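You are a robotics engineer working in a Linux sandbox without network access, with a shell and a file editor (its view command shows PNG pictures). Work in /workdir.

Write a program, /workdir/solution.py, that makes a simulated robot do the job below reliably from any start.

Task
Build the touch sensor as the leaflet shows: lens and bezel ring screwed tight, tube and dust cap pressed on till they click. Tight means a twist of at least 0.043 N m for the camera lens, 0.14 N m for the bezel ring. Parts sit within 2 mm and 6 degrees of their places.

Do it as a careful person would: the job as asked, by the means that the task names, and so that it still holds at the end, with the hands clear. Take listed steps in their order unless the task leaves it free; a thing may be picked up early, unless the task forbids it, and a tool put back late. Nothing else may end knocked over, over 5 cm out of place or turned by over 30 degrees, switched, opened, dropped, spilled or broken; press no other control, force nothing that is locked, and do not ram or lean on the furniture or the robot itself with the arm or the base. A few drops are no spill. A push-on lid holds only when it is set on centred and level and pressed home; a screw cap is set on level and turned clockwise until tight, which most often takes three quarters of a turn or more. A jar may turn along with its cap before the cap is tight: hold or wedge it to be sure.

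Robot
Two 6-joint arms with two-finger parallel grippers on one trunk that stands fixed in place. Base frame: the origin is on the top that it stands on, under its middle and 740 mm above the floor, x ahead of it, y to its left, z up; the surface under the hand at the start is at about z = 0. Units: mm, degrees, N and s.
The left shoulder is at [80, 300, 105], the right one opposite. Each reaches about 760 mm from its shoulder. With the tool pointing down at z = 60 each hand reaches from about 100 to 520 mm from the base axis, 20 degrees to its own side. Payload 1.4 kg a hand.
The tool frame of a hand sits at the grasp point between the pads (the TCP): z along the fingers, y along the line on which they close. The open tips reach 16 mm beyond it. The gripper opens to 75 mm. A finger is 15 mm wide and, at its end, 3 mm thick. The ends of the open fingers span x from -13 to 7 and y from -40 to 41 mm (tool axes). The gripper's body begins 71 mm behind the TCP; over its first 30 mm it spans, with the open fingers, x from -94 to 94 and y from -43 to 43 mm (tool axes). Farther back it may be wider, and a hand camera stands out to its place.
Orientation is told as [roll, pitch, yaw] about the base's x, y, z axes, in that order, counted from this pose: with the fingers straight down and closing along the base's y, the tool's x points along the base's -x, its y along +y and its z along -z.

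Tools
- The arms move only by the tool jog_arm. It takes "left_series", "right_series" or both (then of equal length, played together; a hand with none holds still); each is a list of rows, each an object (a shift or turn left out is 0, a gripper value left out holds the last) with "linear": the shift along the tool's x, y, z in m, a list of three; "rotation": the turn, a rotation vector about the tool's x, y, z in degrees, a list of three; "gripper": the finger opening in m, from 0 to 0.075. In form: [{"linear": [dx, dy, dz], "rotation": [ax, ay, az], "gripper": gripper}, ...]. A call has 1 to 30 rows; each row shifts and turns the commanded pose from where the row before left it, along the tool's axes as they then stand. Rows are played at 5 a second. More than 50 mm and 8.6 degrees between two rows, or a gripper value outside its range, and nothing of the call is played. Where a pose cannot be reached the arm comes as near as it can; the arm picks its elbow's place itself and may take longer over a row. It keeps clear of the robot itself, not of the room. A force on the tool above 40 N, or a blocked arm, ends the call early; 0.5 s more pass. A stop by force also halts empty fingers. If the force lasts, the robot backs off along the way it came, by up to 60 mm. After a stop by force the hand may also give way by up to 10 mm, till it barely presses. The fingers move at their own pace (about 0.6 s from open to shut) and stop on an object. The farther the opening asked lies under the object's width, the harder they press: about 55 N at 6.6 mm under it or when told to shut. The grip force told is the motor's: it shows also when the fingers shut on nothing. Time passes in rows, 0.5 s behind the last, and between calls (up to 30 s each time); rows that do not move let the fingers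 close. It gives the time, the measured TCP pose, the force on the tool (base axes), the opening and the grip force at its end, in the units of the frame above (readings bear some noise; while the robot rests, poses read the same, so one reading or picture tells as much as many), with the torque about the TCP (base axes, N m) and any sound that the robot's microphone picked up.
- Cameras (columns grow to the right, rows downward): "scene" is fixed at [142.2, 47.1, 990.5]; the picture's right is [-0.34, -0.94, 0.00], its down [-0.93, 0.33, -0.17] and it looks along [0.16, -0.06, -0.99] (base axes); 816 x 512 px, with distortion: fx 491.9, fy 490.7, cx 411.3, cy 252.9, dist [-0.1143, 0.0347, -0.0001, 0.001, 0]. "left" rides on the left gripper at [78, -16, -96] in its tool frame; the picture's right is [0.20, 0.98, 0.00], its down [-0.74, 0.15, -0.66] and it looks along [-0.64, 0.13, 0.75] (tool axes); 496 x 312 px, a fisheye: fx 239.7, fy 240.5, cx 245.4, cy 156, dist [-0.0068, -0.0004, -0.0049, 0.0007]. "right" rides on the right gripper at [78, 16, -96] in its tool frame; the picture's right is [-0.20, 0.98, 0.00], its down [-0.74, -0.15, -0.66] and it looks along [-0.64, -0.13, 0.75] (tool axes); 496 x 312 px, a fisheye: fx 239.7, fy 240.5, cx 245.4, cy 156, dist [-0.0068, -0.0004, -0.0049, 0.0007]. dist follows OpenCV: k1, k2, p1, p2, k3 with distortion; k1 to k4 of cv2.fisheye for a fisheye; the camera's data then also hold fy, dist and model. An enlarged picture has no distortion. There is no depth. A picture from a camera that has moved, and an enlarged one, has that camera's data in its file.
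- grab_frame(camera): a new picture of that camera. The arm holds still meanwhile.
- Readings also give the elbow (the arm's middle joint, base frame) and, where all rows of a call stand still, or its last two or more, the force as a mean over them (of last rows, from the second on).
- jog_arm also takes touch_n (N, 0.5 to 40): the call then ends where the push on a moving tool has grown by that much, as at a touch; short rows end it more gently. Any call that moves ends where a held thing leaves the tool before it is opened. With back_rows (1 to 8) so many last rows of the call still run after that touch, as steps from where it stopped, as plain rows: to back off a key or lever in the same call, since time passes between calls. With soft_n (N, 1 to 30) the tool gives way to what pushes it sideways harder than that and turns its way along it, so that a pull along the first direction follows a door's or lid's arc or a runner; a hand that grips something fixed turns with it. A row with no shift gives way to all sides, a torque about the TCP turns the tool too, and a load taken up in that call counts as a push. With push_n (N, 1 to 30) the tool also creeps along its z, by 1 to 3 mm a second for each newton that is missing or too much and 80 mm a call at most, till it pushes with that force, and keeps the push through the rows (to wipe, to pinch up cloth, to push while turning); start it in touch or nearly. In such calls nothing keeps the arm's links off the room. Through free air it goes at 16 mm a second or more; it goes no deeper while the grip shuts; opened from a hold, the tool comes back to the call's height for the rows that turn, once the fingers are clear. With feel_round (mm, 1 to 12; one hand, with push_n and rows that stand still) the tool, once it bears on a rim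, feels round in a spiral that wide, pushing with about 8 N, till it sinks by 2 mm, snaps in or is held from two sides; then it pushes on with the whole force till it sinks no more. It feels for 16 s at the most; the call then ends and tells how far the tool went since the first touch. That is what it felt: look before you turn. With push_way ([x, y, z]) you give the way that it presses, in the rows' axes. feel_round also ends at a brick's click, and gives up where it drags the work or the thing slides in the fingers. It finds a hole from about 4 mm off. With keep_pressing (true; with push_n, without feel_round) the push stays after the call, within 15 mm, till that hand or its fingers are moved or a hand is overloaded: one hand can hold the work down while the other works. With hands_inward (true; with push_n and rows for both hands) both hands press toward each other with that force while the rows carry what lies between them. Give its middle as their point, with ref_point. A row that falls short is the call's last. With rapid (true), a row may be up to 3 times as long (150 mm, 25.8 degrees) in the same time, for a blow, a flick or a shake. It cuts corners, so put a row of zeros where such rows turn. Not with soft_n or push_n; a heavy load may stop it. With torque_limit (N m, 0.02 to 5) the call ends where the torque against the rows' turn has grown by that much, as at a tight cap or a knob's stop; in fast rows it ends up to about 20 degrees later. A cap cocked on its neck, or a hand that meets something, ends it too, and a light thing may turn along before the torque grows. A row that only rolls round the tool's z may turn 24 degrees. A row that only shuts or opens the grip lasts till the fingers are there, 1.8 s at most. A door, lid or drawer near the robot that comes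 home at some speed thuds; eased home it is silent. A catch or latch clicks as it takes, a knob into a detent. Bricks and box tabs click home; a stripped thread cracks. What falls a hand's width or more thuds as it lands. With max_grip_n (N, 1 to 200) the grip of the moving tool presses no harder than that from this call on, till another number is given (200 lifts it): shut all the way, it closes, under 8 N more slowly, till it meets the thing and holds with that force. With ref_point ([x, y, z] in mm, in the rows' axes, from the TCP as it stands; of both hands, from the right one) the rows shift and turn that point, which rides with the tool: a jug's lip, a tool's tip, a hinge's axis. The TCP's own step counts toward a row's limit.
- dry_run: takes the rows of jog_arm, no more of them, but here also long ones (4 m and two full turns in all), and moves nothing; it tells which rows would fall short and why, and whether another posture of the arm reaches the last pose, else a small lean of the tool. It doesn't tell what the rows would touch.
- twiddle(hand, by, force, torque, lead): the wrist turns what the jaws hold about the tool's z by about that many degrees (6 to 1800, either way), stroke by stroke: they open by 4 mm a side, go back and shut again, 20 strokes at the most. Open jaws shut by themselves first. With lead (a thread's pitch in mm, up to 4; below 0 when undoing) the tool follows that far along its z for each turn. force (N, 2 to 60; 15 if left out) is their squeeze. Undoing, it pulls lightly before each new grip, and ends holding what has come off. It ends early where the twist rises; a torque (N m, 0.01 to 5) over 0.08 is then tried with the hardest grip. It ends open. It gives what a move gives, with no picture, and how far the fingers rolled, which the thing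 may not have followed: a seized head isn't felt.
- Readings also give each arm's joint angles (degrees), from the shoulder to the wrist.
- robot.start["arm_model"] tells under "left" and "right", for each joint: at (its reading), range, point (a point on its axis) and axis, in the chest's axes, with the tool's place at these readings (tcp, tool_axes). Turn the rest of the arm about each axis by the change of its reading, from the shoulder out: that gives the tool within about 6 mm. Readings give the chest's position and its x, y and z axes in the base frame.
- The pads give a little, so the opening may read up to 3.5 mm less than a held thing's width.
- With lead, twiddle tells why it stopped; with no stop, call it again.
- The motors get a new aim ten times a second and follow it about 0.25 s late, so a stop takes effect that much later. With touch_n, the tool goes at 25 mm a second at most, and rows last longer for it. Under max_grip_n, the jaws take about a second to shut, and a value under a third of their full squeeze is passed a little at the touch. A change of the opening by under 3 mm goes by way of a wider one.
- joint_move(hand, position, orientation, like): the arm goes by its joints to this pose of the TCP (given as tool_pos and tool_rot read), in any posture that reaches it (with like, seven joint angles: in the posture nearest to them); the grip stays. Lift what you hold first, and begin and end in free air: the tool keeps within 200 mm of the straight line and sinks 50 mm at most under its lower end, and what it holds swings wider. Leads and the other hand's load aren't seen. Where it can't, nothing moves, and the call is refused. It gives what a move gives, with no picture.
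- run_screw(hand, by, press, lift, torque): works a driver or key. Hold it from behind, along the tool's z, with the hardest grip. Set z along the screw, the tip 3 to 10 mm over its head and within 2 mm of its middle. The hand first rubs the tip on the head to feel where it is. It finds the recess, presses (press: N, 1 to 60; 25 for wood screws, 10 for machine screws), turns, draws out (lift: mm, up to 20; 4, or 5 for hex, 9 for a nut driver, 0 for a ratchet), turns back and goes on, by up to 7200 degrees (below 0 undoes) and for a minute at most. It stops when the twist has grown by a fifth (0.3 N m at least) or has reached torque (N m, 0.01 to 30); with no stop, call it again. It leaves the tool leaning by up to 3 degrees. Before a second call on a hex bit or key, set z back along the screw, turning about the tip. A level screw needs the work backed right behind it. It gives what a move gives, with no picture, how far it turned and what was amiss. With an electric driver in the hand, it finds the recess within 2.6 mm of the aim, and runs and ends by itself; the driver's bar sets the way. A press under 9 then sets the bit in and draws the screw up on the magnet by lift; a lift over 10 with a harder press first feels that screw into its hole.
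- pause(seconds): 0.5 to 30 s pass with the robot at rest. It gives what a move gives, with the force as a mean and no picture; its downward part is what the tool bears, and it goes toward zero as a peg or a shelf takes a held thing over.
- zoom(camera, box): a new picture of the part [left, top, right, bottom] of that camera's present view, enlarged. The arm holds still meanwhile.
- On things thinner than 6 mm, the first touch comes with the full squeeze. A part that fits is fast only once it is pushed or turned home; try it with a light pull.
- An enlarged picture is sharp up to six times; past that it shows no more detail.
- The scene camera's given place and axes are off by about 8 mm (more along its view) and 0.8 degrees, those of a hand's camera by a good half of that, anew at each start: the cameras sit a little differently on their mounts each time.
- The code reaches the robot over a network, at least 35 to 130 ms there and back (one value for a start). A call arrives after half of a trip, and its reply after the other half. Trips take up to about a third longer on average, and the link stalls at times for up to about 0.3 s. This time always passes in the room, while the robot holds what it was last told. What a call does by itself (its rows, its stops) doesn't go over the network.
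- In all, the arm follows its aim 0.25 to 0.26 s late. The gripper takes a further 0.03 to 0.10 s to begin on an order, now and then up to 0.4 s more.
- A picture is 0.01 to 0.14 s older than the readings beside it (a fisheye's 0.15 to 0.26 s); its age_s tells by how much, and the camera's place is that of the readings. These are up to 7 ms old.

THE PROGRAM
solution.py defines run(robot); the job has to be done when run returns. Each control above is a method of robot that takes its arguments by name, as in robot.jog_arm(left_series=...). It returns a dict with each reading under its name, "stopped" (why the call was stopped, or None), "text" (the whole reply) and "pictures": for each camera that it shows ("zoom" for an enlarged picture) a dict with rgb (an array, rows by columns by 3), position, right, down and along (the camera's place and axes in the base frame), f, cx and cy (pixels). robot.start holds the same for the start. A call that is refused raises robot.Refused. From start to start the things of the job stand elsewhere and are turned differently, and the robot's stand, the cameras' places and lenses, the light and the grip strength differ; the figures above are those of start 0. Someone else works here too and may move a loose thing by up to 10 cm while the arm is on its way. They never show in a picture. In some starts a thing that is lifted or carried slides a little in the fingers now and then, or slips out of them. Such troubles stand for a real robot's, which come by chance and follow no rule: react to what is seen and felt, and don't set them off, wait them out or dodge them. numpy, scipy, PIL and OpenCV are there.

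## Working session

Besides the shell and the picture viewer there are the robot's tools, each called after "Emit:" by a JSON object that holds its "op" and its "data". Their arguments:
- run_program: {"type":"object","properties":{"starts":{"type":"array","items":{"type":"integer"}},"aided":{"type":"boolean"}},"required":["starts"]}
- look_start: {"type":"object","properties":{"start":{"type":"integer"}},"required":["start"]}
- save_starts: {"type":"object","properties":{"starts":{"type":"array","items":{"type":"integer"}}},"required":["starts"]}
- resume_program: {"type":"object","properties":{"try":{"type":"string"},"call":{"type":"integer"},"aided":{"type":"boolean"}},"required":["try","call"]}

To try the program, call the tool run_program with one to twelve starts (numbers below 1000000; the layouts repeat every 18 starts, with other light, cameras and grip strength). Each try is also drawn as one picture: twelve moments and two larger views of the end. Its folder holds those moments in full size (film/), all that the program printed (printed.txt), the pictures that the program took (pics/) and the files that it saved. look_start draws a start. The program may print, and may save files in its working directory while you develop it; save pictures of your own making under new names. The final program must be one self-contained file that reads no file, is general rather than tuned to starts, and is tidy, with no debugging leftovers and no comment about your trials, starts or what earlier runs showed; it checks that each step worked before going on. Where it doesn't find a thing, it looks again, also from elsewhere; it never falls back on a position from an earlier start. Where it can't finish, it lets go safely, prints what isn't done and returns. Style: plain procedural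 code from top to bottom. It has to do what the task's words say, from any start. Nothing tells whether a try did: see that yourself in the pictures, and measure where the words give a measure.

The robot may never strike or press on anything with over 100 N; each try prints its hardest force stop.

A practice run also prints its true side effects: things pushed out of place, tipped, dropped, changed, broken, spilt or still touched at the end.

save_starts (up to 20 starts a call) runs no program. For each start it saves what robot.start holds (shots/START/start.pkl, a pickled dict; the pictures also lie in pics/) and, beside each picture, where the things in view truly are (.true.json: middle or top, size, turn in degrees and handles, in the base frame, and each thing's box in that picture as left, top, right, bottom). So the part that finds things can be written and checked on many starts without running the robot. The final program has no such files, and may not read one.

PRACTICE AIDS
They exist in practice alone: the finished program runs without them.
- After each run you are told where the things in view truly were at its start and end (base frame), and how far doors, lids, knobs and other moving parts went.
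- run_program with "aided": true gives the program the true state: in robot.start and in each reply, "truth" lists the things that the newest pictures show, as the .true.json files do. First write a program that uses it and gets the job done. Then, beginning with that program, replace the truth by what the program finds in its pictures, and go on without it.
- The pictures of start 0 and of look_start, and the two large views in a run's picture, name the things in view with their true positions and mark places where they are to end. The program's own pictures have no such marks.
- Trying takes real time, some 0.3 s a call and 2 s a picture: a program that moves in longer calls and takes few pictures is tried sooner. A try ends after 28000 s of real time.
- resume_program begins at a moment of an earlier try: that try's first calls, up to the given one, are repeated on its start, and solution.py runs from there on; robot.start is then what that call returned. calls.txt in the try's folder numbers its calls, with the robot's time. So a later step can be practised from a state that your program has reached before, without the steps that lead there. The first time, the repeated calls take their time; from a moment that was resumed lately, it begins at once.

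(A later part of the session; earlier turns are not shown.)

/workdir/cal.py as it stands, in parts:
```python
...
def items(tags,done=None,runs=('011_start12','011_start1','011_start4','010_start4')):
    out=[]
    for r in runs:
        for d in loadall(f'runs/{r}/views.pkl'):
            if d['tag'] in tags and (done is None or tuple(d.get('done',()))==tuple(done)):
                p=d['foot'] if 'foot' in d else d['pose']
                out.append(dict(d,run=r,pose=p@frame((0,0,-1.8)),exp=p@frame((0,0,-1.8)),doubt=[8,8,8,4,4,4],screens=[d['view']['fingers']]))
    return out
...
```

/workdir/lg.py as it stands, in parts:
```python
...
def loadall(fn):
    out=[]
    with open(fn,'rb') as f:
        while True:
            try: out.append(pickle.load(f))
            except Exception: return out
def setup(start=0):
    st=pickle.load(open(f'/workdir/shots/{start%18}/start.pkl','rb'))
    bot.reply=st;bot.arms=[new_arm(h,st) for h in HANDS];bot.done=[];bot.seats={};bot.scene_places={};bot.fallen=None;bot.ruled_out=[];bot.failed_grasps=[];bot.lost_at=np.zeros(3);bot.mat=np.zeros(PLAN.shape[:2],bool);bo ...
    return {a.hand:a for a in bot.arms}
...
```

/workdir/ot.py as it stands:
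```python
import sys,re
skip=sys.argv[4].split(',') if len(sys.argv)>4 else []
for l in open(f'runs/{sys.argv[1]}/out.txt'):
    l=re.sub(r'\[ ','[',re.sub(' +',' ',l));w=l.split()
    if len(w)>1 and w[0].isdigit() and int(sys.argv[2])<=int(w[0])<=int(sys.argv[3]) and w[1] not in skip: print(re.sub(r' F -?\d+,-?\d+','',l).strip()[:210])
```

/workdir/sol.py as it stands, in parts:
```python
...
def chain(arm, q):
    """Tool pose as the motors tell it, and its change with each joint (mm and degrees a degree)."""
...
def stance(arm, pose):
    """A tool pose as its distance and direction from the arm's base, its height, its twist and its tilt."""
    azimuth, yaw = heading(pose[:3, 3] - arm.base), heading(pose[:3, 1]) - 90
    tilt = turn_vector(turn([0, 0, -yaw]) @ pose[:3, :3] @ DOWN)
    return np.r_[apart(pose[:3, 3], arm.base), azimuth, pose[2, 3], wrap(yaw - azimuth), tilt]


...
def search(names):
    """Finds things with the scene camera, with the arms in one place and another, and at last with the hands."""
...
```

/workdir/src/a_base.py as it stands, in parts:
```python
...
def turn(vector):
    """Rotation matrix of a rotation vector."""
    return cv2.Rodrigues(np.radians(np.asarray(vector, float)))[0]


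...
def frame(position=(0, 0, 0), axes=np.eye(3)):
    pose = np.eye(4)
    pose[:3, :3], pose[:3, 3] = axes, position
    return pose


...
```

Emit:
{"op": "run_program", "data": {"starts": [1,3,4,6,7,8,9,10,12,15,16,17], "aided": true}}

```text
start 1: the program ran to its end; ended at 1049 s after 765 calls; force stops 0; side effects: none; picture: runs/020_start1/film.png
truly, at the start (base frame, mm): sensor foot middle [164.0, -70.0, 15.0], turned -134.0 degrees; camera board middle [303.0, 352.0, 8.0], turned -121.0 degrees; light ring middle [309.0, 225.0, 7.0], turned -128.0 degrees; acrylic disc middle [306.0, -8.0, 7.0], turned -71.0 degrees; gel dome middle [250.0, -306.0, 11.0], turned 85.0 degrees; camera lens middle [305.0, 415.0, 10.0], turned -16.0 degrees; sensor tube middle [278.0, 120.0, 24.0], turned -171.0 degrees; bezel ring middle [393.0, 95.0, 17.0], turned -177.0 degrees; dust cap middle [313.0, -110.0, 11.0], turned 97.0 degrees; second sensor tote middle [510.0, -410.0, 38.0], turned -90.0 degrees; lens holder middle [205.0, 255.0, 6.0], turned -90.0 degrees; first sensor tote middle [510.0, 510.0, 38.0], turned -90.0 degrees; leaflet middle [571.0, 17.0, 133.0], turned -85.0 degrees
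truly, at the end (base frame, mm): sensor foot middle [164.0, -70.0, 15.0], turned -134.0 degrees; camera board middle [164.0, -70.0, 30.0], turned -135.0 degrees; light ring middle [163.0, -70.0, 62.0], turned 175.0 degrees; acrylic disc middle [163.0, -70.0, 71.0], turned -49.0 degrees; gel dome middle [164.0, -70.0, 83.0], turned 151.0 degrees; camera lens middle [164.0, -70.0, 41.0], turned -106.0 degrees; sensor tube middle [164.0, -70.0, 36.0], turned 153.0 degrees; bezel ring middle [164.0, -70.0, 70.0], turned 113.0 degrees; dust cap middle [164.0, -70.0, 89.0], turned 123.0 degrees; lens holder middle [205.0, 255.0, 6.0], turned -90.0 degrees; first sensor tote middle [510.0, 510.0, 38.0], turned -90.0 degrees; second sensor tote middle [510.0, -410.0, 38.0], turned -90.0 degrees
1049 The touch sensor is built.

start 3: the program ran to its end; ended at 1048 s after 737 calls; force stops 0; side effects: none; picture: runs/020_start3/film.png
truly, at the start (base frame, mm): sensor foot middle [297.0, -57.0, 15.0], turned 21.0 degrees; camera board middle [425.0, -80.0, 8.0], turned 150.0 degrees; light ring middle [135.0, 193.0, 7.0], turned 51.0 degrees; acrylic disc middle [392.0, -200.0, 7.0], turned 100.0 degrees; gel dome middle [416.0, 5.0, 11.0], turned 56.0 degrees; camera lens middle [309.0, 305.0, 10.0], turned 172.0 degrees; sensor tube middle [169.0, 10.0, 24.0], turned 52.0 degrees; bezel ring middle [368.0, 111.0, 17.0], turned -21.0 degrees; dust cap middle [148.0, -188.0, 11.0], turned 41.0 degrees; lens holder middle [255.0, 205.0, 6.0], turned -90.0 degrees; first sensor tote middle [560.0, 460.0, 38.0], turned -90.0 degrees; second sensor tote middle [560.0, -460.0, 38.0], turned -90.0 degrees; leaflet middle [588.0, 17.0, 133.0],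 turned -87.0 degrees
truly, at the end (base frame, mm): sensor foot middle [297.0, -58.0, 15.0], turned 21.0 degrees; camera board middle [297.0, -58.0, 30.0], turned 21.0 degrees; gel dome middle [297.0, -58.0, 83.0], turned 0.0 degrees; camera lens middle [297.0, -58.0, 41.0], turned 24.0 degrees; sensor tube middle [297.0, -58.0, 36.0], turned 27.0 degrees; bezel ring middle [297.0, -58.0, 70.0], turned -44.0 degrees; dust cap middle [297.0, -58.0, 89.0], turned 49.0 degrees; lens holder middle [255.0, 205.0, 6.0], turned -90.0 degrees; second sensor tote middle [560.0, -460.0, 38.0], turned -90.0 degrees; first sensor tote middle [560.0, 460.0, 38.0], turned -90.0 degrees
1048 The touch sensor is built.

start 4: the program ran to its end; ended at 1118 s after 792 calls; force stops 0; side effects: none; picture: runs/020_start4/film.png
truly, at the start (base frame, mm): sensor foot middle [137.0, 86.0, 15.0], turned -1.0 degrees; camera board middle [370.0, 286.0, 8.0], turned -138.0 degrees; light ring middle [216.0, 207.0, 7.0], turned -104.0 degrees; acrylic disc middle [136.0, -52.0, 7.0], turned -54.0 degrees; gel dome middle [252.0, -281.0, 11.0], turned -136.0 degrees; camera lens middle [221.0, 124.0, 10.0], turned 94.0 degrees; sensor tube middle [322.0, 194.0, 24.0], turned 30.0 degrees; bezel ring middle [281.0, -37.0, 17.0], turned -134.0 degrees; dust cap middle [338.0, -188.0, 11.0], turned 141.0 degrees; lens holder middle [255.0, 305.0, 6.0], turned -90.0 degrees; second sensor tote middle [560.0, -360.0, 38.0], turned -90.0 degrees; leaflet middle [612.0, 88.0, 133.0], turned -86.0 degrees; first sensor tote middle [560.0, 560.0, 38.0], turned -90.0 degrees
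truly, at the end (base frame, mm): sensor foot middle [137.0, 84.0, 15.0], turned -8.0 degrees; sensor tube middle [137.0, 84.0, 36.0], turned -24.0 degrees; bezel ring middle [137.0, 84.0, 70.0], turned -153.0 degrees; dust cap middle [137.0, 84.0, 89.0], turned 132.0 degrees; lens holder middle [255.0, 305.0, 6.0], turned -90.0 degrees; first sensor tote middle [560.0, 560.0, 38.0], turned -90.0 degrees; grease tin middle [255.0, -945.0, 18.0], turned -80.0 degrees
995 cap: the fingers do not get round the cap
1118 The touch sensor is built.

start 6: the program ran to its end; ended at 1025 s after 742 calls; force stops 0; side effects: none; picture: runs/020_start6/film.png
truly, at the start (base frame, mm): sensor foot middle [228.0, 28.0, 15.0], turned 104.0 degrees; camera board middle [268.0, 204.0, 8.0], turned 98.0 degrees; light ring middle [159.0, 183.0, 7.0], turned 59.0 degrees; acrylic disc middle [327.0, 133.0, 7.0], turned -17.0 degrees; gel dome middle [433.0, -25.0, 11.0], turned -92.0 degrees; camera lens middle [377.0, 291.0, 10.0], turned -94.0 degrees; sensor tube middle [340.0, 48.0, 24.0], turned -104.0 degrees; bezel ring middle [299.0, -164.0, 17.0], turned -103.0 degrees; dust cap middle [287.0, -261.0, 11.0], turned -16.0 degrees; lens holder middle [255.0, 305.0, 6.0], turned -90.0 degrees; second sensor tote middle [560.0, -360.0, 38.0], turned -90.0 degrees; leaflet middle [601.0, 39.0, 133.0], turned -95.0 degrees; first sensor tote middle [560.0, 560.0, 38.0], turned -90.0 degrees
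truly, at the end (base frame, mm): sensor foot middle [228.0, 28.0, 15.0], turned 104.0 degrees; light ring middle [227.0, 28.0, 62.0], turned 35.0 degrees; gel dome middle [228.0, 28.0, 83.0], turned -20.0 degrees; sensor tube middle [228.0, 28.0, 36.0], turned -121.0 degrees; bezel ring middle [228.0, 28.0, 70.0], turned -61.0 degrees; dust cap middle [228.0, 28.0, 89.0], turned 80.0 degrees; lens holder middle [255.0, 305.0, 6.0], turned -90.0 degrees; first sensor tote middle [560.0, 560.0, 38.0], turned -90.0 degrees
615 bezel: the bezel has slipped out
1024 The touch sensor is built.

start 7: the program ran to its end; ended at 1022 s after 946 calls; force stops 0; side effects: none; picture: runs/020_start7/film.png
truly, at the start (base frame, mm): sensor foot middle [228.0, 92.0, 15.0], turned 178.0 degrees; camera board middle [208.0, -312.0, 8.0], turned -152.0 degrees; light ring middle [235.0, -179.0, 7.0], turned -20.0 degrees; acrylic disc middle [328.0, 16.0, 7.0], turned -91.0 degrees; gel dome middle [65.0, 164.0, 11.0], turned -4.0 degrees; camera lens middle [94.0, 95.0, 10.0], turned -33.0 degrees; sensor tube middle [8.0, -99.0, 24.0], turned 69.0 degrees; bezel ring middle [-39.0, 198.0, 17.0], turned -19.0 degrees; dust cap middle [284.0, 196.0, 11.0], turned -131.0 degrees; lens holder middle [145.0, -105.0, 6.0], turned 90.0 degrees
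truly, at the end (base frame, mm): sensor foot middle [228.0, 88.0, 15.0], turned 167.0 degrees; acrylic disc middle [229.0, 88.0, 71.0], turned -105.0 degrees; sensor tube middle [228.0, 88.0, 36.0], turned 45.0 degrees; bezel ring middle [228.0, 88.0, 70.0], turned 100.0 degrees; dust cap middle [228.0, 88.0, 89.0], turned -166.0 degrees; second sensor tote middle [-160.0, 560.0, 38.0], turned 90.0 degrees; first sensor tote middle [-160.0, -360.0, 38.0], turned 90.0 degrees; lens holder middle [145.0, -105.0, 6.0], turned 90.0 degrees
55 board: the fingers do not get round the board
422 tube: a move fell short
1022 The touch sensor is built.

start 8: the program ran to its end; ended at 966 s after 712 calls; force stops 0; side effects: none; picture: runs/020_start8/film.png
truly, at the start (base frame, mm): sensor foot middle [159.0, 16.0, 15.0], turned -4.0 degrees; camera board middle [213.0, -154.0, 8.0], turned -108.0 degrees; light ring middle [354.0, 266.0, 7.0], turned 75.0 degrees; acrylic disc middle [269.0, -91.0, 7.0], turned 32.0 degrees; gel dome middle [287.0, -346.0, 11.0], turned -78.0 degrees; camera lens middle [294.0, 34.0, 10.0], turned -107.0 degrees; sensor tube middle [145.0, 239.0, 24.0], turned -74.0 degrees; bezel ring middle [373.0, 11.0, 17.0], turned 100.0 degrees; dust cap middle [332.0, -254.0, 11.0], turned -173.0 degrees; lens holder middle [255.0, 205.0, 6.0], turned -90.0 degrees; first sensor tote middle [560.0, 460.0, 38.0], turned -90.0 degrees; second sensor tote middle [560.0, -460.0, 38.0], turned -90.0 degrees; leaflet middle [593.0, -12.0, 133.0], turned -99.0 degrees
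truly, at the end (base frame, mm): sensor foot middle [159.0, 15.0, 15.0], turned -5.0 degrees; light ring middle [159.0, 16.0, 62.0], turned 39.0 degrees; acrylic disc middle [159.0, 15.0, 71.0], turned 59.0 degrees; gel dome middle [159.0, 16.0, 83.0], turned 3.0 degrees; sensor tube middle [159.0, 15.0, 36.0], turned -141.0 degrees; bezel ring middle [159.0, 15.0, 70.0], turned 78.0 degrees; dust cap middle [159.0, 15.0, 89.0], turned -113.0 degrees; lens holder middle [255.0, 205.0, 6.0], turned -90.0 degrees; second sensor tote middle [560.0, -460.0, 38.0], turned -90.0 degrees; first sensor tote middle [560.0, 460.0, 38.0], turned -90.0 degrees
431 ring: the fingers do not get round the ring
966 The touch sensor is built.

start 9: the program ran to its end; ended at 986 s after 700 calls; force stops 0; side effects: none; picture: runs/020_start9/film.png
truly, at the start (base frame, mm): sensor foot middle [297.0, 49.0, 15.0], turned 74.0 degrees; camera board middle [138.0, 195.0, 8.0], turned -19.0 degrees; light ring middle [342.0, 179.0, 7.0], turned -158.0 degrees; acrylic disc middle [189.0, -228.0, 7.0], turned -132.0 degrees; gel dome middle [194.0, -146.0, 11.0], turned 141.0 degrees; camera lens middle [198.0, 115.0, 10.0], turned 10.0 degrees; sensor tube middle [409.0, -7.0, 24.0], turned -62.0 degrees; bezel ring middle [338.0, -196.0, 17.0], turned 157.0 degrees; dust cap middle [328.0, -100.0, 11.0], turned -163.0 degrees; lens holder middle [255.0, 205.0, 6.0], turned -90.0 degrees; first sensor tote middle [560.0, 460.0, 38.0], turned -90.0 degrees; second sensor tote middle [560.0, -460.0, 38.0], turned -90.0 degrees; leaflet middle [619.0, -30.0, 133.0], turned -92.0 degrees
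truly, at the end (base frame, mm): sensor foot middle [238.0, -23.0, 15.0], turned 19.0 degrees; light ring middle [238.0, -24.0, 62.0], turned 149.0 degrees; gel dome middle [238.0, -24.0, 83.0], turned 120.0 degrees; camera lens middle [238.0, -23.0, 41.0], turned -15.0 degrees; sensor tube middle [238.0, -23.0, 36.0], turned -21.0 degrees; bezel ring middle [238.0, -23.0, 70.0], turned 178.0 degrees; dust cap middle [238.0, -23.0, 89.0], turned -149.0 degrees; lens holder middle [255.0, 205.0, 6.0], turned -90.0 degrees; second sensor tote middle [560.0, -460.0, 38.0], turned -90.0 degrees; first sensor tote middle [560.0, 460.0, 38.0], turned -90.0 degrees
48 board: the foot is no longer where it was seen
986 The touch sensor is built.

start 10: the program ran to its end; ended at 1264 s after 607 calls; force stops 0; side effects: none; picture: runs/020_start10/film.png
truly, at the start (base frame, mm): sensor foot middle [209.0, 67.0, 15.0], turned -171.0 degrees; camera board middle [436.0, -53.0, 8.0], turned -37.0 degrees; light ring middle [346.0, 412.0, 7.0], turned 71.0 degrees; acrylic disc middle [290.0, 245.0, 7.0], turned 112.0 degrees; gel dome middle [149.0, -66.0, 11.0], turned -82.0 degrees; camera lens middle [315.0, 156.0, 10.0], turned 40.0 degrees; sensor tube middle [382.0, 66.0, 24.0], turned -150.0 degrees; bezel ring middle [198.0, -172.0, 17.0], turned -163.0 degrees; dust cap middle [282.0, -51.0, 11.0], turned -55.0 degrees; lens holder middle [255.0, 305.0, 6.0], turned -90.0 degrees; second sensor tote middle [560.0, -360.0, 38.0], turned -90.0 degrees; leaflet middle [587.0, 42.0, 133.0], turned -95.0 degrees; first sensor tote middle [560.0, 560.0, 38.0], turned -90.0 degrees
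truly, at the end (base frame, mm): sensor foot middle [209.0, 67.0, 15.0], turned -171.0 degrees; camera board middle [209.0, 67.0, 30.0], turned -172.0 degrees; light ring middle [346.0, 412.0, 7.0], turned 71.0 degrees; acrylic disc middle [290.0, 245.0, 7.0], turned 112.0 degrees; gel dome middle [149.0, -66.0, 11.0], turned -82.0 degrees; camera lens middle [209.0, 67.0, 41.0], turned 10.0 degrees; sensor tube middle [419.0, 386.0, 25.0], turned -114.0 degrees; bezel ring middle [198.0, -172.0, 17.0], turned -163.0 degrees; dust cap middle [282.0, -51.0, 11.0], turned -55.0 degrees; lens holder middle [255.0, 305.0, 6.0], turned -90.0 degrees; first sensor tote middle [560.0, 560.0, 38.0], turned -90.0 degrees; grease tin middle [255.0, -945.0, 18.0], turned -80.0 degrees
397 tube: the tube has slipped out
419 tube: the tube is not where it was
471 tube: the tube is not where it was
526 tube: the tube is not where it was
585 tube: the tube is not where it was
646 tube: the tube is not where it was
704 tube: the tube is not where it was
775 tube: the tube is not where it was
832 tube: the tube is not where it was
886 tube: the tube is not where it was
941 tube: the tube is not where it was
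994 tube: the tube is not where it was
1048 tube: the tube is not where it was
1115 tube: the tube is not where it was
1169 tube: the tube is not where it was
1223 tube: the tube is not where it was
1264 Not done: tube, ring, disc, dome, bezel, cap

start 12: the program ran to its end; ended at 981 s after 734 calls; force stops 0; side effects: none; picture: runs/020_start12/film.png
truly, at the start (base frame, mm): sensor foot middle [124.0, 81.0, 15.0], turned 42.0 degrees; camera board middle [419.0, -112.0, 8.0], turned 166.0 degrees; light ring middle [380.0, 112.0, 7.0], turned -52.0 degrees; acrylic disc middle [342.0, -208.0, 7.0], turned 57.0 degrees; gel dome middle [252.0, -220.0, 11.0], turned -44.0 degrees; camera lens middle [309.0, 179.0, 10.0], turned 31.0 degrees; sensor tube middle [252.0, 70.0, 24.0], turned -166.0 degrees; bezel ring middle [150.0, -57.0, 17.0], turned 121.0 degrees; dust cap middle [267.0, -30.0, 11.0], turned 166.0 degrees; lens holder middle [255.0, 205.0, 6.0], turned -90.0 degrees; first sensor tote middle [560.0, 460.0, 38.0], turned -90.0 degrees; second sensor tote middle [560.0, -460.0, 38.0], turned -90.0 degrees; leaflet middle [589.0, -73.0, 133.0], turned -83.0 degrees
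truly, at the end (base frame, mm): sensor foot middle [124.0, 82.0, 15.0], turned 40.0 degrees; light ring middle [124.0, 82.0, 62.0], turned -30.0 degrees; acrylic disc middle [124.0, 82.0, 71.0], turned 112.0 degrees; sensor tube middle [124.0, 82.0, 36.0], turned 168.0 degrees; bezel ring middle [124.0, 82.0, 70.0], turned 127.0 degrees; dust cap middle [124.0, 82.0, 89.0], turned 149.0 degrees; lens holder middle [255.0, 205.0, 6.0], turned -90.0 degrees; second sensor tote middle [560.0, -460.0, 38.0], turned -90.0 degrees; first sensor tote middle [560.0, 460.0, 38.0], turned -90.0 degrees
452 ring: the ring is no longer where it was seen
981 The touch sensor is built.

start 15: the program ran to its end; ended at 925 s after 701 calls; force stops 0; side effects: none; picture: runs/020_start15/film.png
truly, at the start (base frame, mm): sensor foot middle [306.0, -64.0, 15.0], turned -100.0 degrees; camera board middle [164.0, -125.0, 8.0], turned -96.0 degrees; light ring middle [443.0, -13.0, 7.0], turned -179.0 degrees; acrylic disc middle [356.0, 77.0, 7.0], turned 51.0 degrees; gel dome middle [309.0, -194.0, 11.0], turned 100.0 degrees; camera lens middle [228.0, 251.0, 10.0], turned 106.0 degrees; sensor tube middle [126.0, 25.0, 24.0], turned 72.0 degrees; bezel ring middle [409.0, -194.0, 17.0], turned -43.0 degrees; dust cap middle [203.0, -248.0, 11.0], turned 72.0 degrees; first sensor tote middle [560.0, 360.0, 38.0], turned -90.0 degrees; lens holder middle [255.0, 105.0, 6.0], turned -90.0 degrees; leaflet middle [651.0, -93.0, 133.0], turned -93.0 degrees; second sensor tote middle [560.0, -560.0, 38.0], turned -90.0 degrees
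truly, at the end (base frame, mm): sensor foot middle [306.0, -64.0, 15.0], turned -100.0 degrees; light ring middle [306.0, -64.0, 62.0], turned 82.0 degrees; acrylic disc middle [306.0, -64.0, 71.0], turned 148.0 degrees; camera lens middle [306.0, -64.0, 41.0], turned 37.0 degrees; sensor tube middle [306.0, -64.0, 36.0], turned 38.0 degrees; bezel ring middle [306.0, -64.0, 70.0], turned -42.0 degrees; dust cap middle [306.0, -64.0, 89.0], turned 111.0 degrees; lens holder middle [255.0, 105.0, 6.0], turned -90.0 degrees; second sensor tote middle [560.0, -560.0, 38.0], turned -90.0 degrees
925 The touch sensor is built.

start 16: the program ran to its end; ended at 300 s after 883 calls; force stops 0; side effects: none; picture: runs/020_start16/film.png
truly, at the start (base frame, mm): sensor foot middle [268.0, 55.0, 15.0], turned 12.0 degrees; camera board middle [131.0, 354.0, 8.0], turned 26.0 degrees; light ring middle [382.0, 351.0, 7.0], turned 50.0 degrees; acrylic disc middle [158.0, 112.0, 7.0], turned -51.0 degrees; gel dome middle [156.0, -36.0, 11.0], turned 86.0 degrees; camera lens middle [188.0, 329.0, 10.0], turned -112.0 degrees; sensor tube middle [293.0, 215.0, 24.0], turned 67.0 degrees; bezel ring middle [230.0, -74.0, 17.0], turned 176.0 degrees; dust cap middle [187.0, -194.0, 11.0], turned 137.0 degrees; lens holder middle [255.0, 305.0, 6.0], turned -90.0 degrees; second sensor tote middle [560.0, -360.0, 38.0], turned -90.0 degrees; leaflet middle [563.0, 128.0, 133.0], turned -94.0 degrees; first sensor tote middle [560.0, 560.0, 38.0], turned -90.0 degrees
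truly, at the end (base frame, mm): sensor foot middle [268.0, 55.0, 15.0], turned 12.0 degrees; camera board middle [131.0, 354.0, 8.0], turned 26.0 degrees; light ring middle [382.0, 351.0, 7.0], turned 50.0 degrees; acrylic disc middle [158.0, 112.0, 7.0], turned -51.0 degrees; gel dome middle [156.0, -36.0, 11.0], turned 86.0 degrees; camera lens middle [188.0, 329.0, 10.0], turned -112.0 degrees; sensor tube middle [293.0, 215.0, 24.0], turned 67.0 degrees; bezel ring middle [230.0, -74.0, 17.0], turned 176.0 degrees; dust cap middle [187.0, -194.0, 11.0], turned 137.0 degrees; lens holder middle [255.0, 305.0, 6.0], turned -90.0 degrees; first sensor tote middle [560.0, 560.0, 38.0], turned -90.0 degrees; grease tin middle [255.0, -945.0, 18.0], turned -80.0 degrees
131 board: no hand can get to the board
152 board: no hand can get to the board
162 board: no hand can get to the board
172 board: no hand can get to the board
183 board: no hand can get to the board
193 board: no hand can get to the board
204 board: no hand can get to the board
214 board: no hand can get to the board
225 board: no hand can get to the board
235 board: no hand can get to the board
244 board: no hand can get to the board
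253 board: no hand can get to the board
264 board: no hand can get to the board
275 board: no hand can get to the board
286 board: no hand can get to the board
297 board: no hand can get to the board
297 Not done: board, lens, tube, ring, disc, dome, bezel, cap

start 17: the program ran to its end; ended at 1089 s after 564 calls; force stops 0; side effects: none; picture: runs/020_start17/film.png
truly, at the start (base frame, mm): sensor foot middle [236.0, -153.0, 15.0], turned -80.0 degrees; light ring middle [170.0, 224.0, 7.0], turned -169.0 degrees; acrylic disc middle [282.0, -307.0, 7.0], turned -57.0 degrees; gel dome middle [158.0, -425.0, 11.0], turned -168.0 degrees; camera lens middle [160.0, -2.0, 10.0], turned -153.0 degrees; sensor tube middle [23.0, -154.0, 24.0], turned -162.0 degrees; bezel ring middle [289.0, -457.0, 17.0], turned 50.0 degrees; dust cap middle [361.0, -73.0, 11.0], turned 42.0 degrees; first sensor tote middle [510.0, 310.0, 38.0], turned -90.0 degrees; leaflet middle [592.0, -233.0, 133.0], turned -89.0 degrees; lens holder middle [205.0, 55.0, 6.0], turned -90.0 degrees; second sensor tote middle [510.0, -610.0, 38.0], turned -90.0 degrees
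truly, at the end (base frame, mm): sensor foot middle [236.0, -153.0, 15.0], turned -80.0 degrees; camera board middle [159.0, -285.0, 8.0], turned 104.0 degrees; light ring middle [170.0, 224.0, 7.0], turned -169.0 degrees; acrylic disc middle [282.0, -307.0, 7.0], turned -57.0 degrees; gel dome middle [158.0, -425.0, 11.0], turned -168.0 degrees; camera lens middle [160.0, -2.0, 10.0], turned -153.0 degrees; sensor tube middle [23.0, -154.0, 24.0], turned -162.0 degrees; bezel ring middle [289.0, -457.0, 17.0], turned 50.0 degrees; dust cap middle [361.0, -73.0, 11.0], turned 42.0 degrees; lens holder middle [205.0, 55.0, 6.0], turned -90.0 degrees; leaflet middle [592.0, -233.0, 133.0], turned -89.0 degrees; first sensor tote middle [510.0, 310.0, 38.0], turned -90.0 degrees
138 board: the fingers missed the board
151 board: no hand can get to the board
192 board: no hand can get to the board
284 board: no hand can get to the board
368 board: no hand can get to the board
460 board: no hand can get to the board
563 board: no hand can get to the board
651 board: no hand can get to the board
739 board: no hand can get to the board
813 board: no hand can get to the board
893 board: no hand can get to the board
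975 board: no hand can get to the board
1053 board: no hand can get to the board
1089 Not done: board, lens, tube, ring, disc, dome, bezel, cap
```

```bash
cd /workdir; python3 sm.py 020 | grep -v "no hand can\|not where it was\|^ *$" | cut -c1-330; python3 ot.py 020_start10 380 530 | cut -c1-170 | grep -v "lying.* 0.[012][0-9]* " | head -50
```

```text
020_start1 | board@26 relay g2p1s6 [-0.3 0.63] | lens@137 g2p1s20 [-0.6 0.56] turn57:0.07/0.21 | tube@409 g4p2s12 | ring@475 g2p1s4 [-0.8 0.54] | disc@525 g2p1s7 [-0.8 0.57] | dome@589 g2p1s4 [-0.7 0.64] | bezel@638 relay g4p1s14 [-2.5 0.58] turn57:0.11/0.32 | cap@980 g2p4s8 
   *1049 The touch sensor is built. | rel 0.0,0.0 z79 y123 t0 F 164,-70 y-134
    END 1049 real 1711.19
020_start10 | board@25 g2p3s17 [0.8 0.64] | lens@105 g2p1s7 [-0.8 0.57] turn57:0.08/0.20 | tube@372 
   *397 jog_arm ['stopped in row 12 (left hand): the held thing left the tool; the commanded pose is now the measured one'] | 408,360 z-2 
   *397 tube: the tube has slipped out | 408,360 z-2 y67 t90 F 209,67 y-171
    <moved tube@398> 
   *1264 Not done: tube, ring, disc, dome, bezel, cap | 419,386 z-8 y-114 t90 F 209,67 y-171
    END 1264 real 2322.02
020_start12 | board@25 relay g2p1s14 [0.4 0.61] | lens@138 g3p1s8 [-0.2 0.57] turn57:0.07/0.21 | tube@385 g3p2s10 | ring@441 <moved ring@452> 
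   *452 ring: the ring is no longer where it was seen | 403,35 z0 y-53 t0 F 124,81 y42
    g2p1s4 [-0.9 0.55] | disc@518 g2p1s7 [-0.5 0.58] | dome@581 g2p2s5 [-0.6 0.70] | bezel@634 g3p1s10 [-0.5 0.56] turn57:0.19/0.44 | cap@916 g2p4s7 
   *981 The touch sensor is built. | rel 0.0,0.0 z79 y149 t0 F 124,82 y40
    END 981 real 1676.22
020_start15 | board@24 g2p1s4 [-0.2 0.60] | lens@86 relay g2p1s7 [-0.1 0.53] turn57:0.07/0.15 | tube@391 g3p2s8 | ring@450 g2p1s8 [-0.8 0.65] | disc@503 g2p1s7 [0.1 0.56] | dome@558 g2p2s2 [-0.3 0.64] | bezel@607 g3p1s5 [0. 0.53] turn57:0.10/0.26 | cap@862 g2p4s3 
   *925 The touch sensor is built. | rel 0.0,0.0 z79 y111 t0 F 306,-64 y-100
    END 925 real 1572.41
020_start16 | board@100 
   *297 Not done: board, lens, tube, ring, disc, dome, bezel, cap | 131,354 z0 y26 t0 F 268,55 y12
    END 297 real 766.15
020_start17 | board@105 
   *138 board: the fingers missed the board | 159,-286 z0 y104 t1 F 236,-153 y-80
   *1089 Not done: board, lens, tube, ring, disc, dome, bezel, cap | 159,-285 z0 y104 t0 F 236,-153 y-80
    END 1089 real 2194.46
020_start3 | board@26 relay g2p2s6 [-0.7 0.67] | lens@128 relay g2p1s6 [-0.3 0.59] turn57:0.08/0.16 | tube@442 g3p2s7 | ring@502 g2p1s6 [-1.1 0.65] | disc@563 g2p1s8 [-1. 0.57] | dome@620 g2p2s14 [-0.4 0.65] | bezel@688 g3p1s13 [-0.9 0.52] turn57:0.16/0.48 | cap@976 g2p4s6 
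   *1048 The touch sensor is built. | rel 0.0,0.0 z79 y49 t0 F 297,-58 y21
    END 1048 real 1747.93
020_start4 | board@27 relay g2p1s9 [-0.2 0.63] | lens@131 g2p1s4 [0.8 0.57] turn57:0.10/0.12 | tube@390 g3p4s4 | ring@453 g2p3s2 [-0.8 0.60] | disc@505 g2p1s5 [-0.8 0.53] | dome@561 relay g2p1s8 [-0.7 0.67] | bezel@674 g4p1s16 [-0.6 0.57] turn57:0.22/0.46 | cap@964 
   *995 cap: the fingers do not get round the cap | 338,-188 z0 y141 t0 F 137,84 y-8
    relay g2p4s5 
   *1118 The touch sensor is built. | rel 0.0,0.0 z79 y132 t0 F 137,84 y-8
    END 1118 real 1871.76
020_start6 | board@26 g2p1s3 [-0.5 0.67] | lens@82 g2p1s3 [-0.7 0.57] turn57:0.09/0.15 | tube@325 g4p2s14 | ring@389 g2p1s3 [-0.4 0.63] | disc@435 g2p1s7 [-0.7 0.60] | dome@485 g2p2s15 [0. 0.70] | bezel@575 
   *615 jog_arm ['stopped in row 12 (left hand): the held thing left the tool; the commanded pose is now the measured one'] | 274,-111 z0 
   *615 bezel: the bezel has slipped out | 274,-111 z0 y-125 t0 F 228,28 y104
    g3p1s7 [-2.8 0.58] turn56:0.12/0.44 | cap@903 relay g2p4s6 
   *1024 The touch sensor is built. | rel 0.0,0.0 z79 y80 t0 F 228,28 y104
    END 1024 real 1764.40
020_start7 | board@24 
   *55 board: the fingers do not get round the board | 208,-312 z0 y-152 t0 F 228,92 y178
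    g3p2s21 [-0. 0.62] | lens@152 g2p1s4 [-0.6 0.56] turn57:0.07/0.24 | tube@413 
   *422 tube: a move fell short | 8,-99 z0 y69 t0 F 228,92 y178
    g4p2s13 | ring@518 g2p1s6 [-0.4 0.64] | disc@572 g2p1s6 [-0.5 0.54] | dome@616 g2p1s2 [-2.3 0.68] | bezel@662 g3p1s9 [-0.4 0.57] turn58:0.23/0.44 | cap@958 g2p4s4 
   *1022 The touch sensor is built. | rel 0.0,0.0 z79 y-166 t0 F 228,88 y167
    END 1022 real 1935.67
020_start8 | board@25 g2p1s4 [-0.9 0.68] | lens@82 g2p1s6 [-0.7 0.58] turn57:0.10/0.12 | tube@344 g4p2s15 | ring@412 
   *431 ring: the fingers do not get round the ring | 354,266 z0 y75 t0 F 159,16 y-4
    g2p1s5 [-0.7 0.57] | disc@485 g2p1s5 [-1.6 0.58] | dome@546 g2p1s3 [-0.1 0.69] | bezel@597 g4p1s10 [-1. 0.52] turn57:0.17/0.30 | cap@892 g2p4s3 
   *966 The touch sensor is built. | rel 0.0,0.0 z79 y-113 t0 F 159,15 y-5
    END 966 real 1619.34
020_start9 | board@27 <moved foot@48> 
   *48 board: the foot is no longer where it was seen | 138,195 z0 y-19 t0 F 216,33 y65
    g2p2s8 [-0.5 0.67] | lens@147 g2p1s5 [-0.6 0.59] turn57:0.08/0.17 | tube@405 g3p2s4 | ring@466 g2p1s4 [-1.7 0.63] | disc@515 g2p1s4 [-0.1 0.56] | dome@578 g2p1s5 [-0.7 0.65] | bezel@632 g3p1s7 [-0.7 0.59] turn58:0.17/0.56 | cap@906 g3p4s7 
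   *986 The touch sensor is built. | rel 0.0,0.0 z79 y-149 t0 F 238,-23 y19
    END 986 real 1715.33
380 recognise tube 14 [0.5 -1.5 3.6 0. -0.6 0.1] 0.56 #40 | 382,66 z0 y-150 t0 y-171
383 recognise tube 8 [-0.3 -0.8 -0.6 -0.1 -0. 0. ] 0.57 #41 | 382,66 z0 y-150 t0 y-171
385 recognise tube 5 [-1.4 -0.1 -0.6 0.3 0.2 -0. ] 0.58 #42 | 382,66 z0 y-150 t0 y-171
390 settled 5 [-0.9 -0.5 0.4 0.1 0.2 0. ] | 382,66 z0 y-150 t0 y-171
392 closed tube 48.00 | 383,66 z0 y-150 t0 y-171
393 held tube [0.4 -0.7 1. -0.3 -0.1 -0. ] 0.64 #43 | 383,66 z17 y-150 t0 y-171
397 NOTE jog_arm ['stopped in row 12 (left hand): the held thing left the tool; the commanded pose is now the measured one'] | 408,360 z-2 y67 t90 y-171
397 PRINT tube: the tube has slipped out | 408,360 z-2 y67 t90 y-171
398 MOVED sensor tube [408.0, 360.0, 25.0] [419.0, 386.0, 25.0] 90 | 408,360 z-2 y67 t90 y-171
407 scene tube [134. -42.] 0.43 True | 419,386 z-8 y-114 t90 y-171
407 scene tube [322. 424.] 0.42 True | 419,386 z-8 y-114 t90 y-171
407 scene tube [184. -150.] 0.37 True | 419,386 z-8 y-114 t90 y-171
407 scene tube [38. -190.] 0.25 False | 419,386 z-8 y-114 t90 y-171
407 recognise tube 12 [-0.4 -2.5 0.4 0. 0. -0. ] 0.12 #44 | 419,386 z-8 y-114 t90 y-171
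407 scene fallen tube [array([236., 72.]), array([228., 118.]), array([160., 56.]), array([154., 106.]), array([190., 118.])] | 419,386 z-8 y-114 t90 y-171
407 foot spot [196.1 86.6] 1 [132. 100.] 4.44 84.73 | 419,386 z-8 y-114 t90 y-171
411 grasp tube left cost 2.90 twist 15.00 lean 0 margin 7 rows 26 | 419,386 z-8 y-114 t90 y-171
419 PRINT tube: the tube is not where it was | 419,386 z-8 y-114 t90 y-171
460 scene tube [134. -42.] 0.43 True | 419,386 z-8 y-114 t90 y-171
460 scene tube [322. 424.] 0.42 True | 419,386 z-8 y-114 t90 y-171
460 scene tube [184. -150.] 0.37 True | 419,386 z-8 y-114 t90 y-171
460 scene tube [124. -252.] 0.25 False | 419,386 z-8 y-114 t90 y-171
460 recognise tube 12 [3.4 8.5 -2.7 -0. 0. -0. ] 0.07 #48 | 419,386 z-8 y-114 t90 y-171
460 scene fallen tube [array([230., 116.]), array([206., 56.]), array([170., 58.]), array([194., 118.])] | 419,386 z-8 y-114 t90 y-171
460 foot spot [196.1 86.6] 1 [140. 56.] 4.44 83.91 | 419,386 z-8 y-114 t90 y-171
460 grasp tube left cost 3.25 twist 75.00 lean 0 margin 7 rows 24 | 419,386 z-8 y-114 t90 y-171
471 PRINT tube: the tube is not where it was | 419,386 z-8 y-114 t90 y-171
511 scene tube [134. -42.] 0.43 True | 419,386 z-8 y-114 t90 y-171
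511 scene tube [322. 424.] 0.42 True | 419,386 z-8 y-114 t90 y-171
511 scene tube [184. -150.] 0.37 True | 419,386 z-8 y-114 t90 y-171
511 scene tube [122. -252.] 0.25 False | 419,386 z-8 y-114 t90 y-171
511 recognise tube 12 [-14.8 6.1 -2.2 -0. 0.1 -0. ] 0.12 #52 | 419,386 z-8 y-114 t90 y-171
511 scene fallen tube [array([192., 118.]), array([158., 106.]), array([206., 56.])] | 419,386 z-8 y-114 t90 y-171
511 foot spot [196.1 86.6] 1 [296. 92.] 4.67 84.73 | 419,386 z-8 y-114 t90 y-171
511 NOTE dry_run ["right hand would fall short: row 1 (row 1: the arm would meet the robot's body; short by 442.0 mm and 117.0 degrees; another posture of the arm reaches
511 grasp tube right cost 4.46 twist 30.00 lean 0 margin 7 rows 38 | 419,386 z-8 y-114 t90 y-171
526 PRINT tube: the tube is not where it was | 419,386 z-8 y-114 t90 y-171
```

```bash
cd /workdir; ls runs/020_start10/ runs/020_start10/pics | head -30; ls runs/020_start10/pics | grep scene.png | head -30
```

```text
runs/020_start10/:
calls.txt
film
film.png
log.pkl
out.txt
pics
printed.txt
solution.py
views.pkl

runs/020_start10/pics:
000_left.json
000_left.png
000_right.json
000_right.png
000_scene.json
000_scene.png
005_zoom.json
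005_zoom.png
008_zoom.json
008_zoom.png
010_zoom.json
010_zoom.png
016_zoom.json
016_zoom.png
018_zoom.json
018_zoom.png
020_zoom.json
020_zoom.png
000_scene.png
028_scene.png
345_scene.png
364_scene.png
382_scene.png
402_scene.png
422_scene.png
442_scene.png
462_scene.png
470_scene.png
494_scene.png
512_scene.png
532_scene.png
550_scene.png
570_scene.png
589_scene.png
597_scene.png
619_scene.png
638_scene.png
```

```bash
cd /workdir; python3 -c "
from PIL import Image
W=Image.new('RGB',(1632,1024))
for i,f in enumerate(['020_start10/pics/028_scene.png','020_start10/pics/345_scene.png']): W.paste(Image.open('runs/'+f),(816*i,0))
import glob
for i,s in enumerate((16,17)): W.paste(Image.open(sorted(glob.glob(f'runs/020_start{s}/pics/*scene.png'))[2]),(816*i,512))
W.save('pics/m.png')"
```

```text
(no output)
```

View /workdir/pics/m.png

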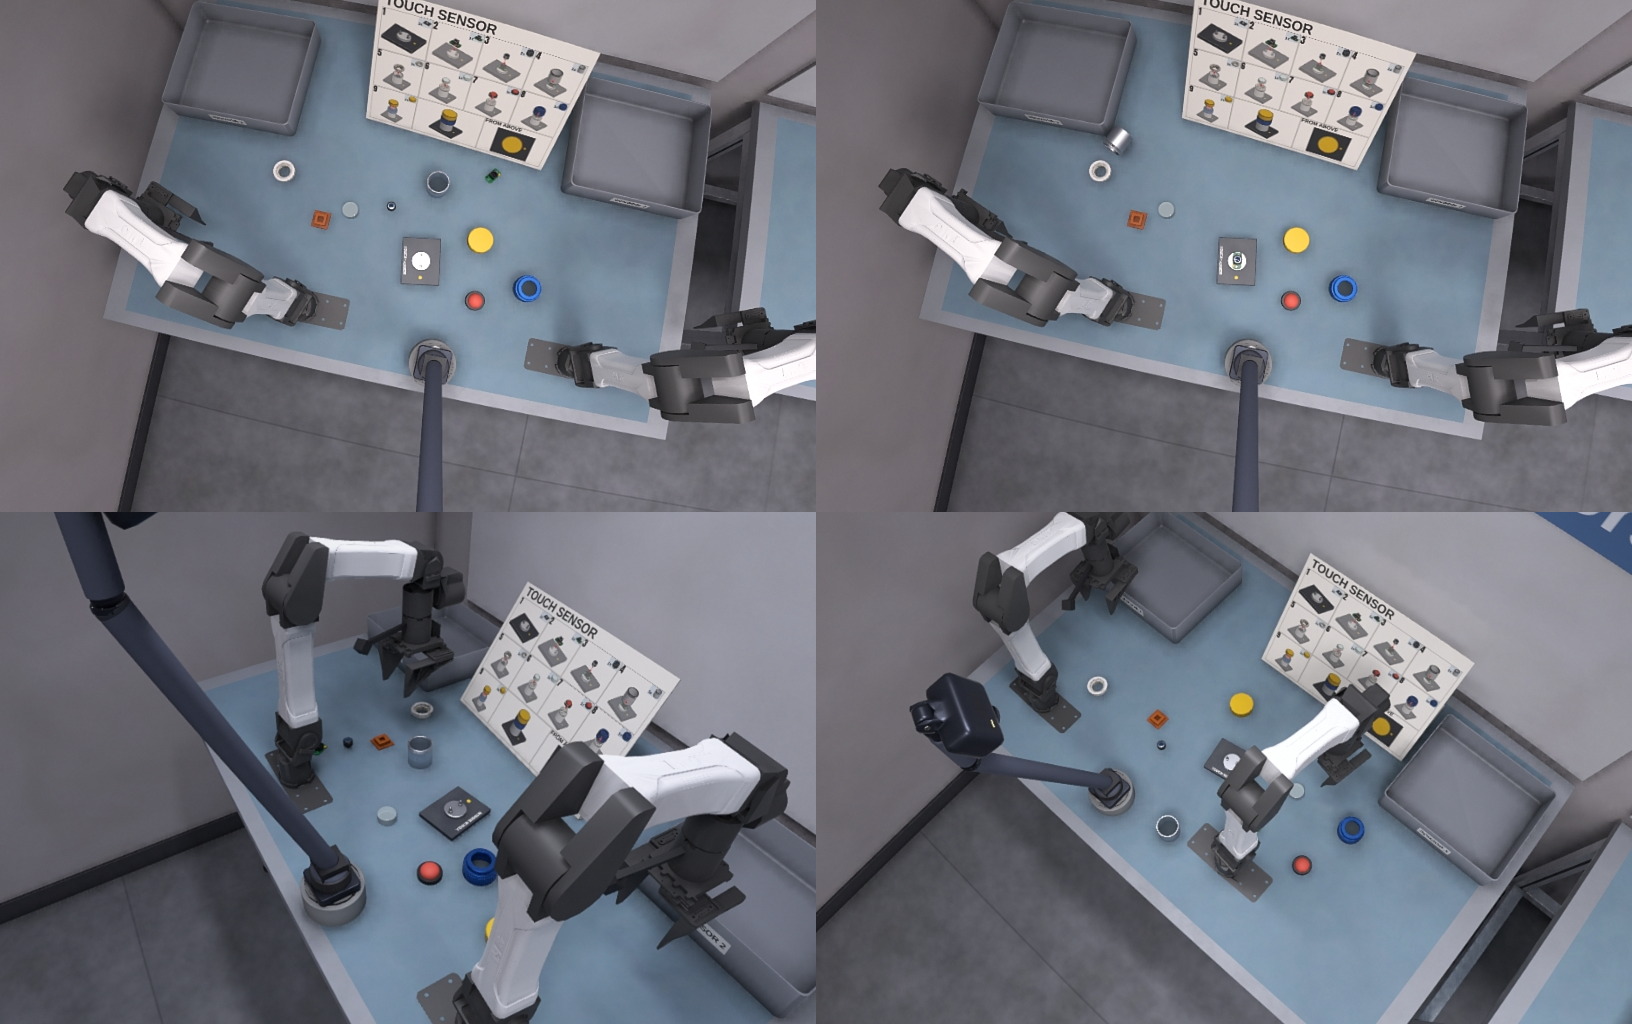

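```bash
cd /workdir; cat > dr.py <<'E'
"""dr.py RUN_startK t0 t1 [every]: dry runs as stances"""
from lg import *
import re
run=sys.argv[1];A=setup(int(run.split('start')[1]));n=0;t=0
for control,k,rep,aim in loadall(f'runs/{run}/log.pkl'):
    if 't' in rep: t=rep['t']
    if control=='dry_run' and float(sys.argv[2])<=t<=float(sys.argv[3]):
        h=list(k)[0].split('_')[0];arm=A[h];P=chain(arm,aim[h])[0];S=[]
        for r in list(k.values())[0]:
            P=P@frame(np.array(r['linear'])*1000,turn(r['rotation']));S.append(stance(arm,P))
        txt=[b for a,b in rep.items() if 'short' in a];n+=1
        if n%int((sys.argv[4:] or [1])[0]): continue
        f=lambda s:' '.join(f'{x:.0f}' for x in s)
        if txt:
            rows=[int(x) for x in re.findall(r'\d+',txt[0].split('(')[0])];m=re.search(r'row \d+: (.*?); short by ([\d.]+) mm and ([\d.]+) deg\w+;? ?(.*)',txt[0])
            print(f'{t:.0f}',h[0],'last',f(S[-1]),('' if len(S)==1 else f'| bad {rows[0]}-{rows[-1]}/{len(S)} at {f(S[rows[0]-1][:6])}'),'|',m.group(1)[-12:],m.group(2),m.group(3),m.group(4)[:8],m.group(4).split('turned by')[-1][:20] if 'turned' in m.group(4) else '')
        else: print(f'{t:.0f}',h[0],'last',f(S[-1]),'ok',len(S))
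E
python3 ot.py 020_start16 30 135 NOTE | cut -c1-150 | tail -8; python3 dr.py 020_start16 99 131 | head -50;  python3 ot.py 020_start17 95 195 NOTE,lying | cut -c1-170 | tail -18
```

```text
100 candidate cap [190. -222.] 0.85
100 recognise cap 14 [4.9 17.7 -9.4 -2.3 -0.2 0. ] 0.74 #8
100 ===== board | 131,354 z0 y26 t0 y12
100 foot spot [271. 53.9] 1 [272. 52.] 4.01 105.45 | 131,354 z0 y26 t0 y12
112 grasp board left cost 25.41 twist -95.94 lean -42 margin 0 rows 28 | 131,354 z0 y26 t0 y12
124 recognise board 14 [-9.1 -5.7 -10.2 -0.6 -2.9 0.3] 0.62 #9 | 131,354 z0 y26 t0 y12
124 mark board [1.5 -0.5] | 131,354 z0 y26 t0 y12
131 PRINT board: no hand can get to the board | 131,354 z0 y26 t0 y12
103 r last 245 -71 130 1 -1 -1 0 ok 18
108 l last 86 34 22 -6 -0 -0 0  | robot's body 89.0 17.0 no clear 
108 l last 84 34 22 -6 0 -12 -0  | robot's body 103.0 20.0 no clear 
108 l last 89 34 22 -6 -0 12 -0  | robot's body 72.0 14.0 no clear  [-14.0, 26.0, 0.0] 
108 l last 91 34 21 -6 0 24 0  | robot's body 49.0 11.0 no clear  [-7.0, 13.0, 0.0] d
108 l last 93 34 21 -6 0 33 0  | robot's body 22.0 6.0 no clear  [-13.0, 5.0, 6.0] d
108 l last 86 33 22 -94 -0 12 -0  | robot's body 67.0 41.0 no clear 
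108 l last 86 34 22 -96 0 0 0  | robot's body 67.0 42.0 no clear 
108 l last 81 35 21 -6 -0 -24 0  | robot's body 115.0 25.0 no clear 
108 l last 86 31 21 -93 -0 24 -0  | robot's body 64.0 40.0 no clear 
108 l last 86 34 22 84 -0 0 -0  | robot's body 73.0 16.0 no clear 
108 l last 86 33 22 86 -0 -12 0  | robot's body 73.0 16.0 no clear 
108 l last 86 31 21 87 -0 -24 0  | robot's body 74.0 18.0 no clear 
108 l last 86 30 21 -92 0 33 0  | robot's body 61.0 37.0 no clear 
108 l last 94 34 19 -5 0 42 0 ok 1
108 l last 101 34 19 -5 2 22 0 | bad 12-12/12 at 101 34 19 -5 2 22 | robot's body 27.0 4.0 no clear  [-14.0, 4.0, 4.0] d
108 l last 101 34 19 -5 2 22 0  | robot's body 44.0 10.0 no clear  [-14.0, 4.0, 4.0] d
108 l last 87 36 22 -97 0 -12 -0  | robot's body 66.0 41.0 no clear 
108 l last 86 29 19 -91 0 42 0  | robot's body 53.0 32.0 no clear  [-11.0, 20.0, 20.0]
108 l last 87 36 22 83 0 12 0  | robot's body 72.0 16.0 no clear 
108 l last 87 37 21 81 -0 24 -0  | robot's body 72.0 19.0 no clear 
108 l last 87 38 21 80 -0 33 -0  | robot's body 72.0 20.0 no clear 
108 l last 87 39 19 79 -0 42 -0  | robot's body 71.0 22.0 no clear 
112 l last 93 34 22 -6 -0 -0 0  | robot's body 85.0 16.0 no clear 
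112 l last 91 34 22 -6 -0 -12 0  | robot's body 98.0 20.0 no clear 
112 l last 96 34 22 -6 -0 12 -0  | robot's body 67.0 13.0 no clear  [-28.0, 9.0, 4.0] d
112 l last 98 34 21 -6 0 24 0  | robot's body 41.0 9.0 no clear  [-14.0, 5.0, 4.0] d
112 l last 100 34 21 -6 0 33 0 ok 1
112 l last 100 34 21 -5 1 23 0 | bad 12-13/13 at 114 33 42 -5 1 19 | robot's body 5.0 0.0 no clear  [-14.0, 5.0, 4.0] d
112 l last 100 34 21 -5 1 23 0  | robot's body 42.0 10.0 no clear  [-14.0, 5.0, 4.0] d
112 l last 93 33 22 -94 -0 12 -0  | robot's body 31.0 19.0 no clear  [-7.0, 13.0, 3.0] d
112 l last 93 34 22 -96 0 0 0  | robot's body 33.0 20.0 no clear  [-14.0, 26.0, 0.0] 
112 l last 88 35 21 -6 -0 -24 0  | robot's body 110.0 24.0 no clear 
112 l last 93 31 21 -93 0 24 0  | robot's body 26.0 16.0 no clear  [-6.0, 12.0, 6.0] d
112 l last 93 34 22 84 -0 0 -0  | robot's body 33.0 8.0 no clear  [-14.0, 26.0, 0.0] 
112 l last 93 33 22 86 -0 -12 0  | robot's body 41.0 9.0 no clear  [-14.0, 26.0, 6.0] 
112 l last 93 31 21 87 -0 -24 0  | robot's body 48.0 12.0 no clear  [-13.0, 24.0, 12.0]
112 l last 93 30 21 -92 -0 33 -0  | robot's body 12.0 8.0 no clear  [-6.0, 11.0, 8.0] d
112 l last 101 34 19 -5 0 42 0 ok 1
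112 l last 101 34 19 -5 2 22 0 | bad 12-12/12 at 101 34 19 -5 2 22 | robot's body 27.0 4.0 no clear  [-14.0, 4.0, 4.0] d
112 l last 101 34 19 -5 2 22 0  | robot's body 44.0 10.0 no clear  [-14.0, 4.0, 4.0] d
112 l last 94 36 22 -97 -0 -12 0  | robot's body 32.0 20.0 no clear  [-14.0, 26.0, -6.0]
112 l last 93 29 19 -91 0 42 0 ok 1
112 l last 93 29 19 -91 -0 42 -0 ok 15
124 l last 80 32 12 -93 2 40 1  | robot's body 47.0 0.0 no clear  [-6.0, 10.0, 10.0] 
126 l last 82 38 19 -9 0 -2 -0  | robot's body 80.0 82.0 no clear 
126 l last 84 38 17 -9 0 10 0  | robot's body 78.0 75.0 no clear 
126 l last 80 39 21 -10 0 -14 -0  | robot's body 82.0 87.0 no clear 
126 l last 85 38 15 -9 1 22 0  | robot's body 74.0 69.0 no clear  [-27.0, 9.0, 8.0] d
126 l last 86 38 13 -9 1 31 0  | robot's body 67.0 61.0 no clear  [-13.0, 5.0, 6.0] d
125 recognise board 14 [1.5 8.5 -4.6 -0.4 0.1 -1.1] 0.57 #9 | 159,-286 z0 y102 t0 y-80
125 mark board [1.5 -0.5] | 159,-286 z0 y102 t0 y-80
129 recognise board 8 [3.6 2.1 1.5 0. -0.4 0.4] 0.54 #10 | 159,-286 z0 y102 t0 y-80
129 mark board [0.8 -0.5] | 159,-286 z0 y102 t0 y-80
131 recognise board 5 [1.3 -0.5 1.7 -1.3 0.1 0.1] 0.52 #11 | 159,-286 z0 y102 t0 y-80
131 mark board [1.4 -0.5] | 159,-286 z0 y102 t0 y-80
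136 settled 4 [0.5 0.7 0.1 -0.4 0.2 0.1] | 159,-286 z0 y102 t0 y-80
138 closed board 19.00 | 159,-286 z0 y104 t1 y-80
138 PRINT board: the fingers missed the board | 159,-286 z0 y104 t1 y-80
140 foot spot [241.4 -157.7] 1 [240. -148.] 4.07 84.73 | 159,-285 z0 y104 t0 y-80
151 PRINT board: no hand can get to the board | 159,-285 z0 y104 t0 y-80
167 scene board [388. -58.] 0.02 False | 159,-285 z0 y104 t0 y-80
167 scene board [400. -94.] 0.02 False | 159,-285 z0 y104 t0 y-80
167 scene board [370. -34.] 0.02 False | 159,-285 z0 y104 t0 y-80
167 scene board [340. -50.] 0.02 False | 159,-285 z0 y104 t0 y-80
167 scene fallen board [array([162., -374.])] | 159,-285 z0 y104 t0 y-80
167 foot spot [241.4 -157.7] 1 [240. -148.] 4.07 84.73 | 159,-285 z0 y104 t0 y-80
192 PRINT board: no hand can get to the board | 159,-285 z0 y104 t0 y-80
```

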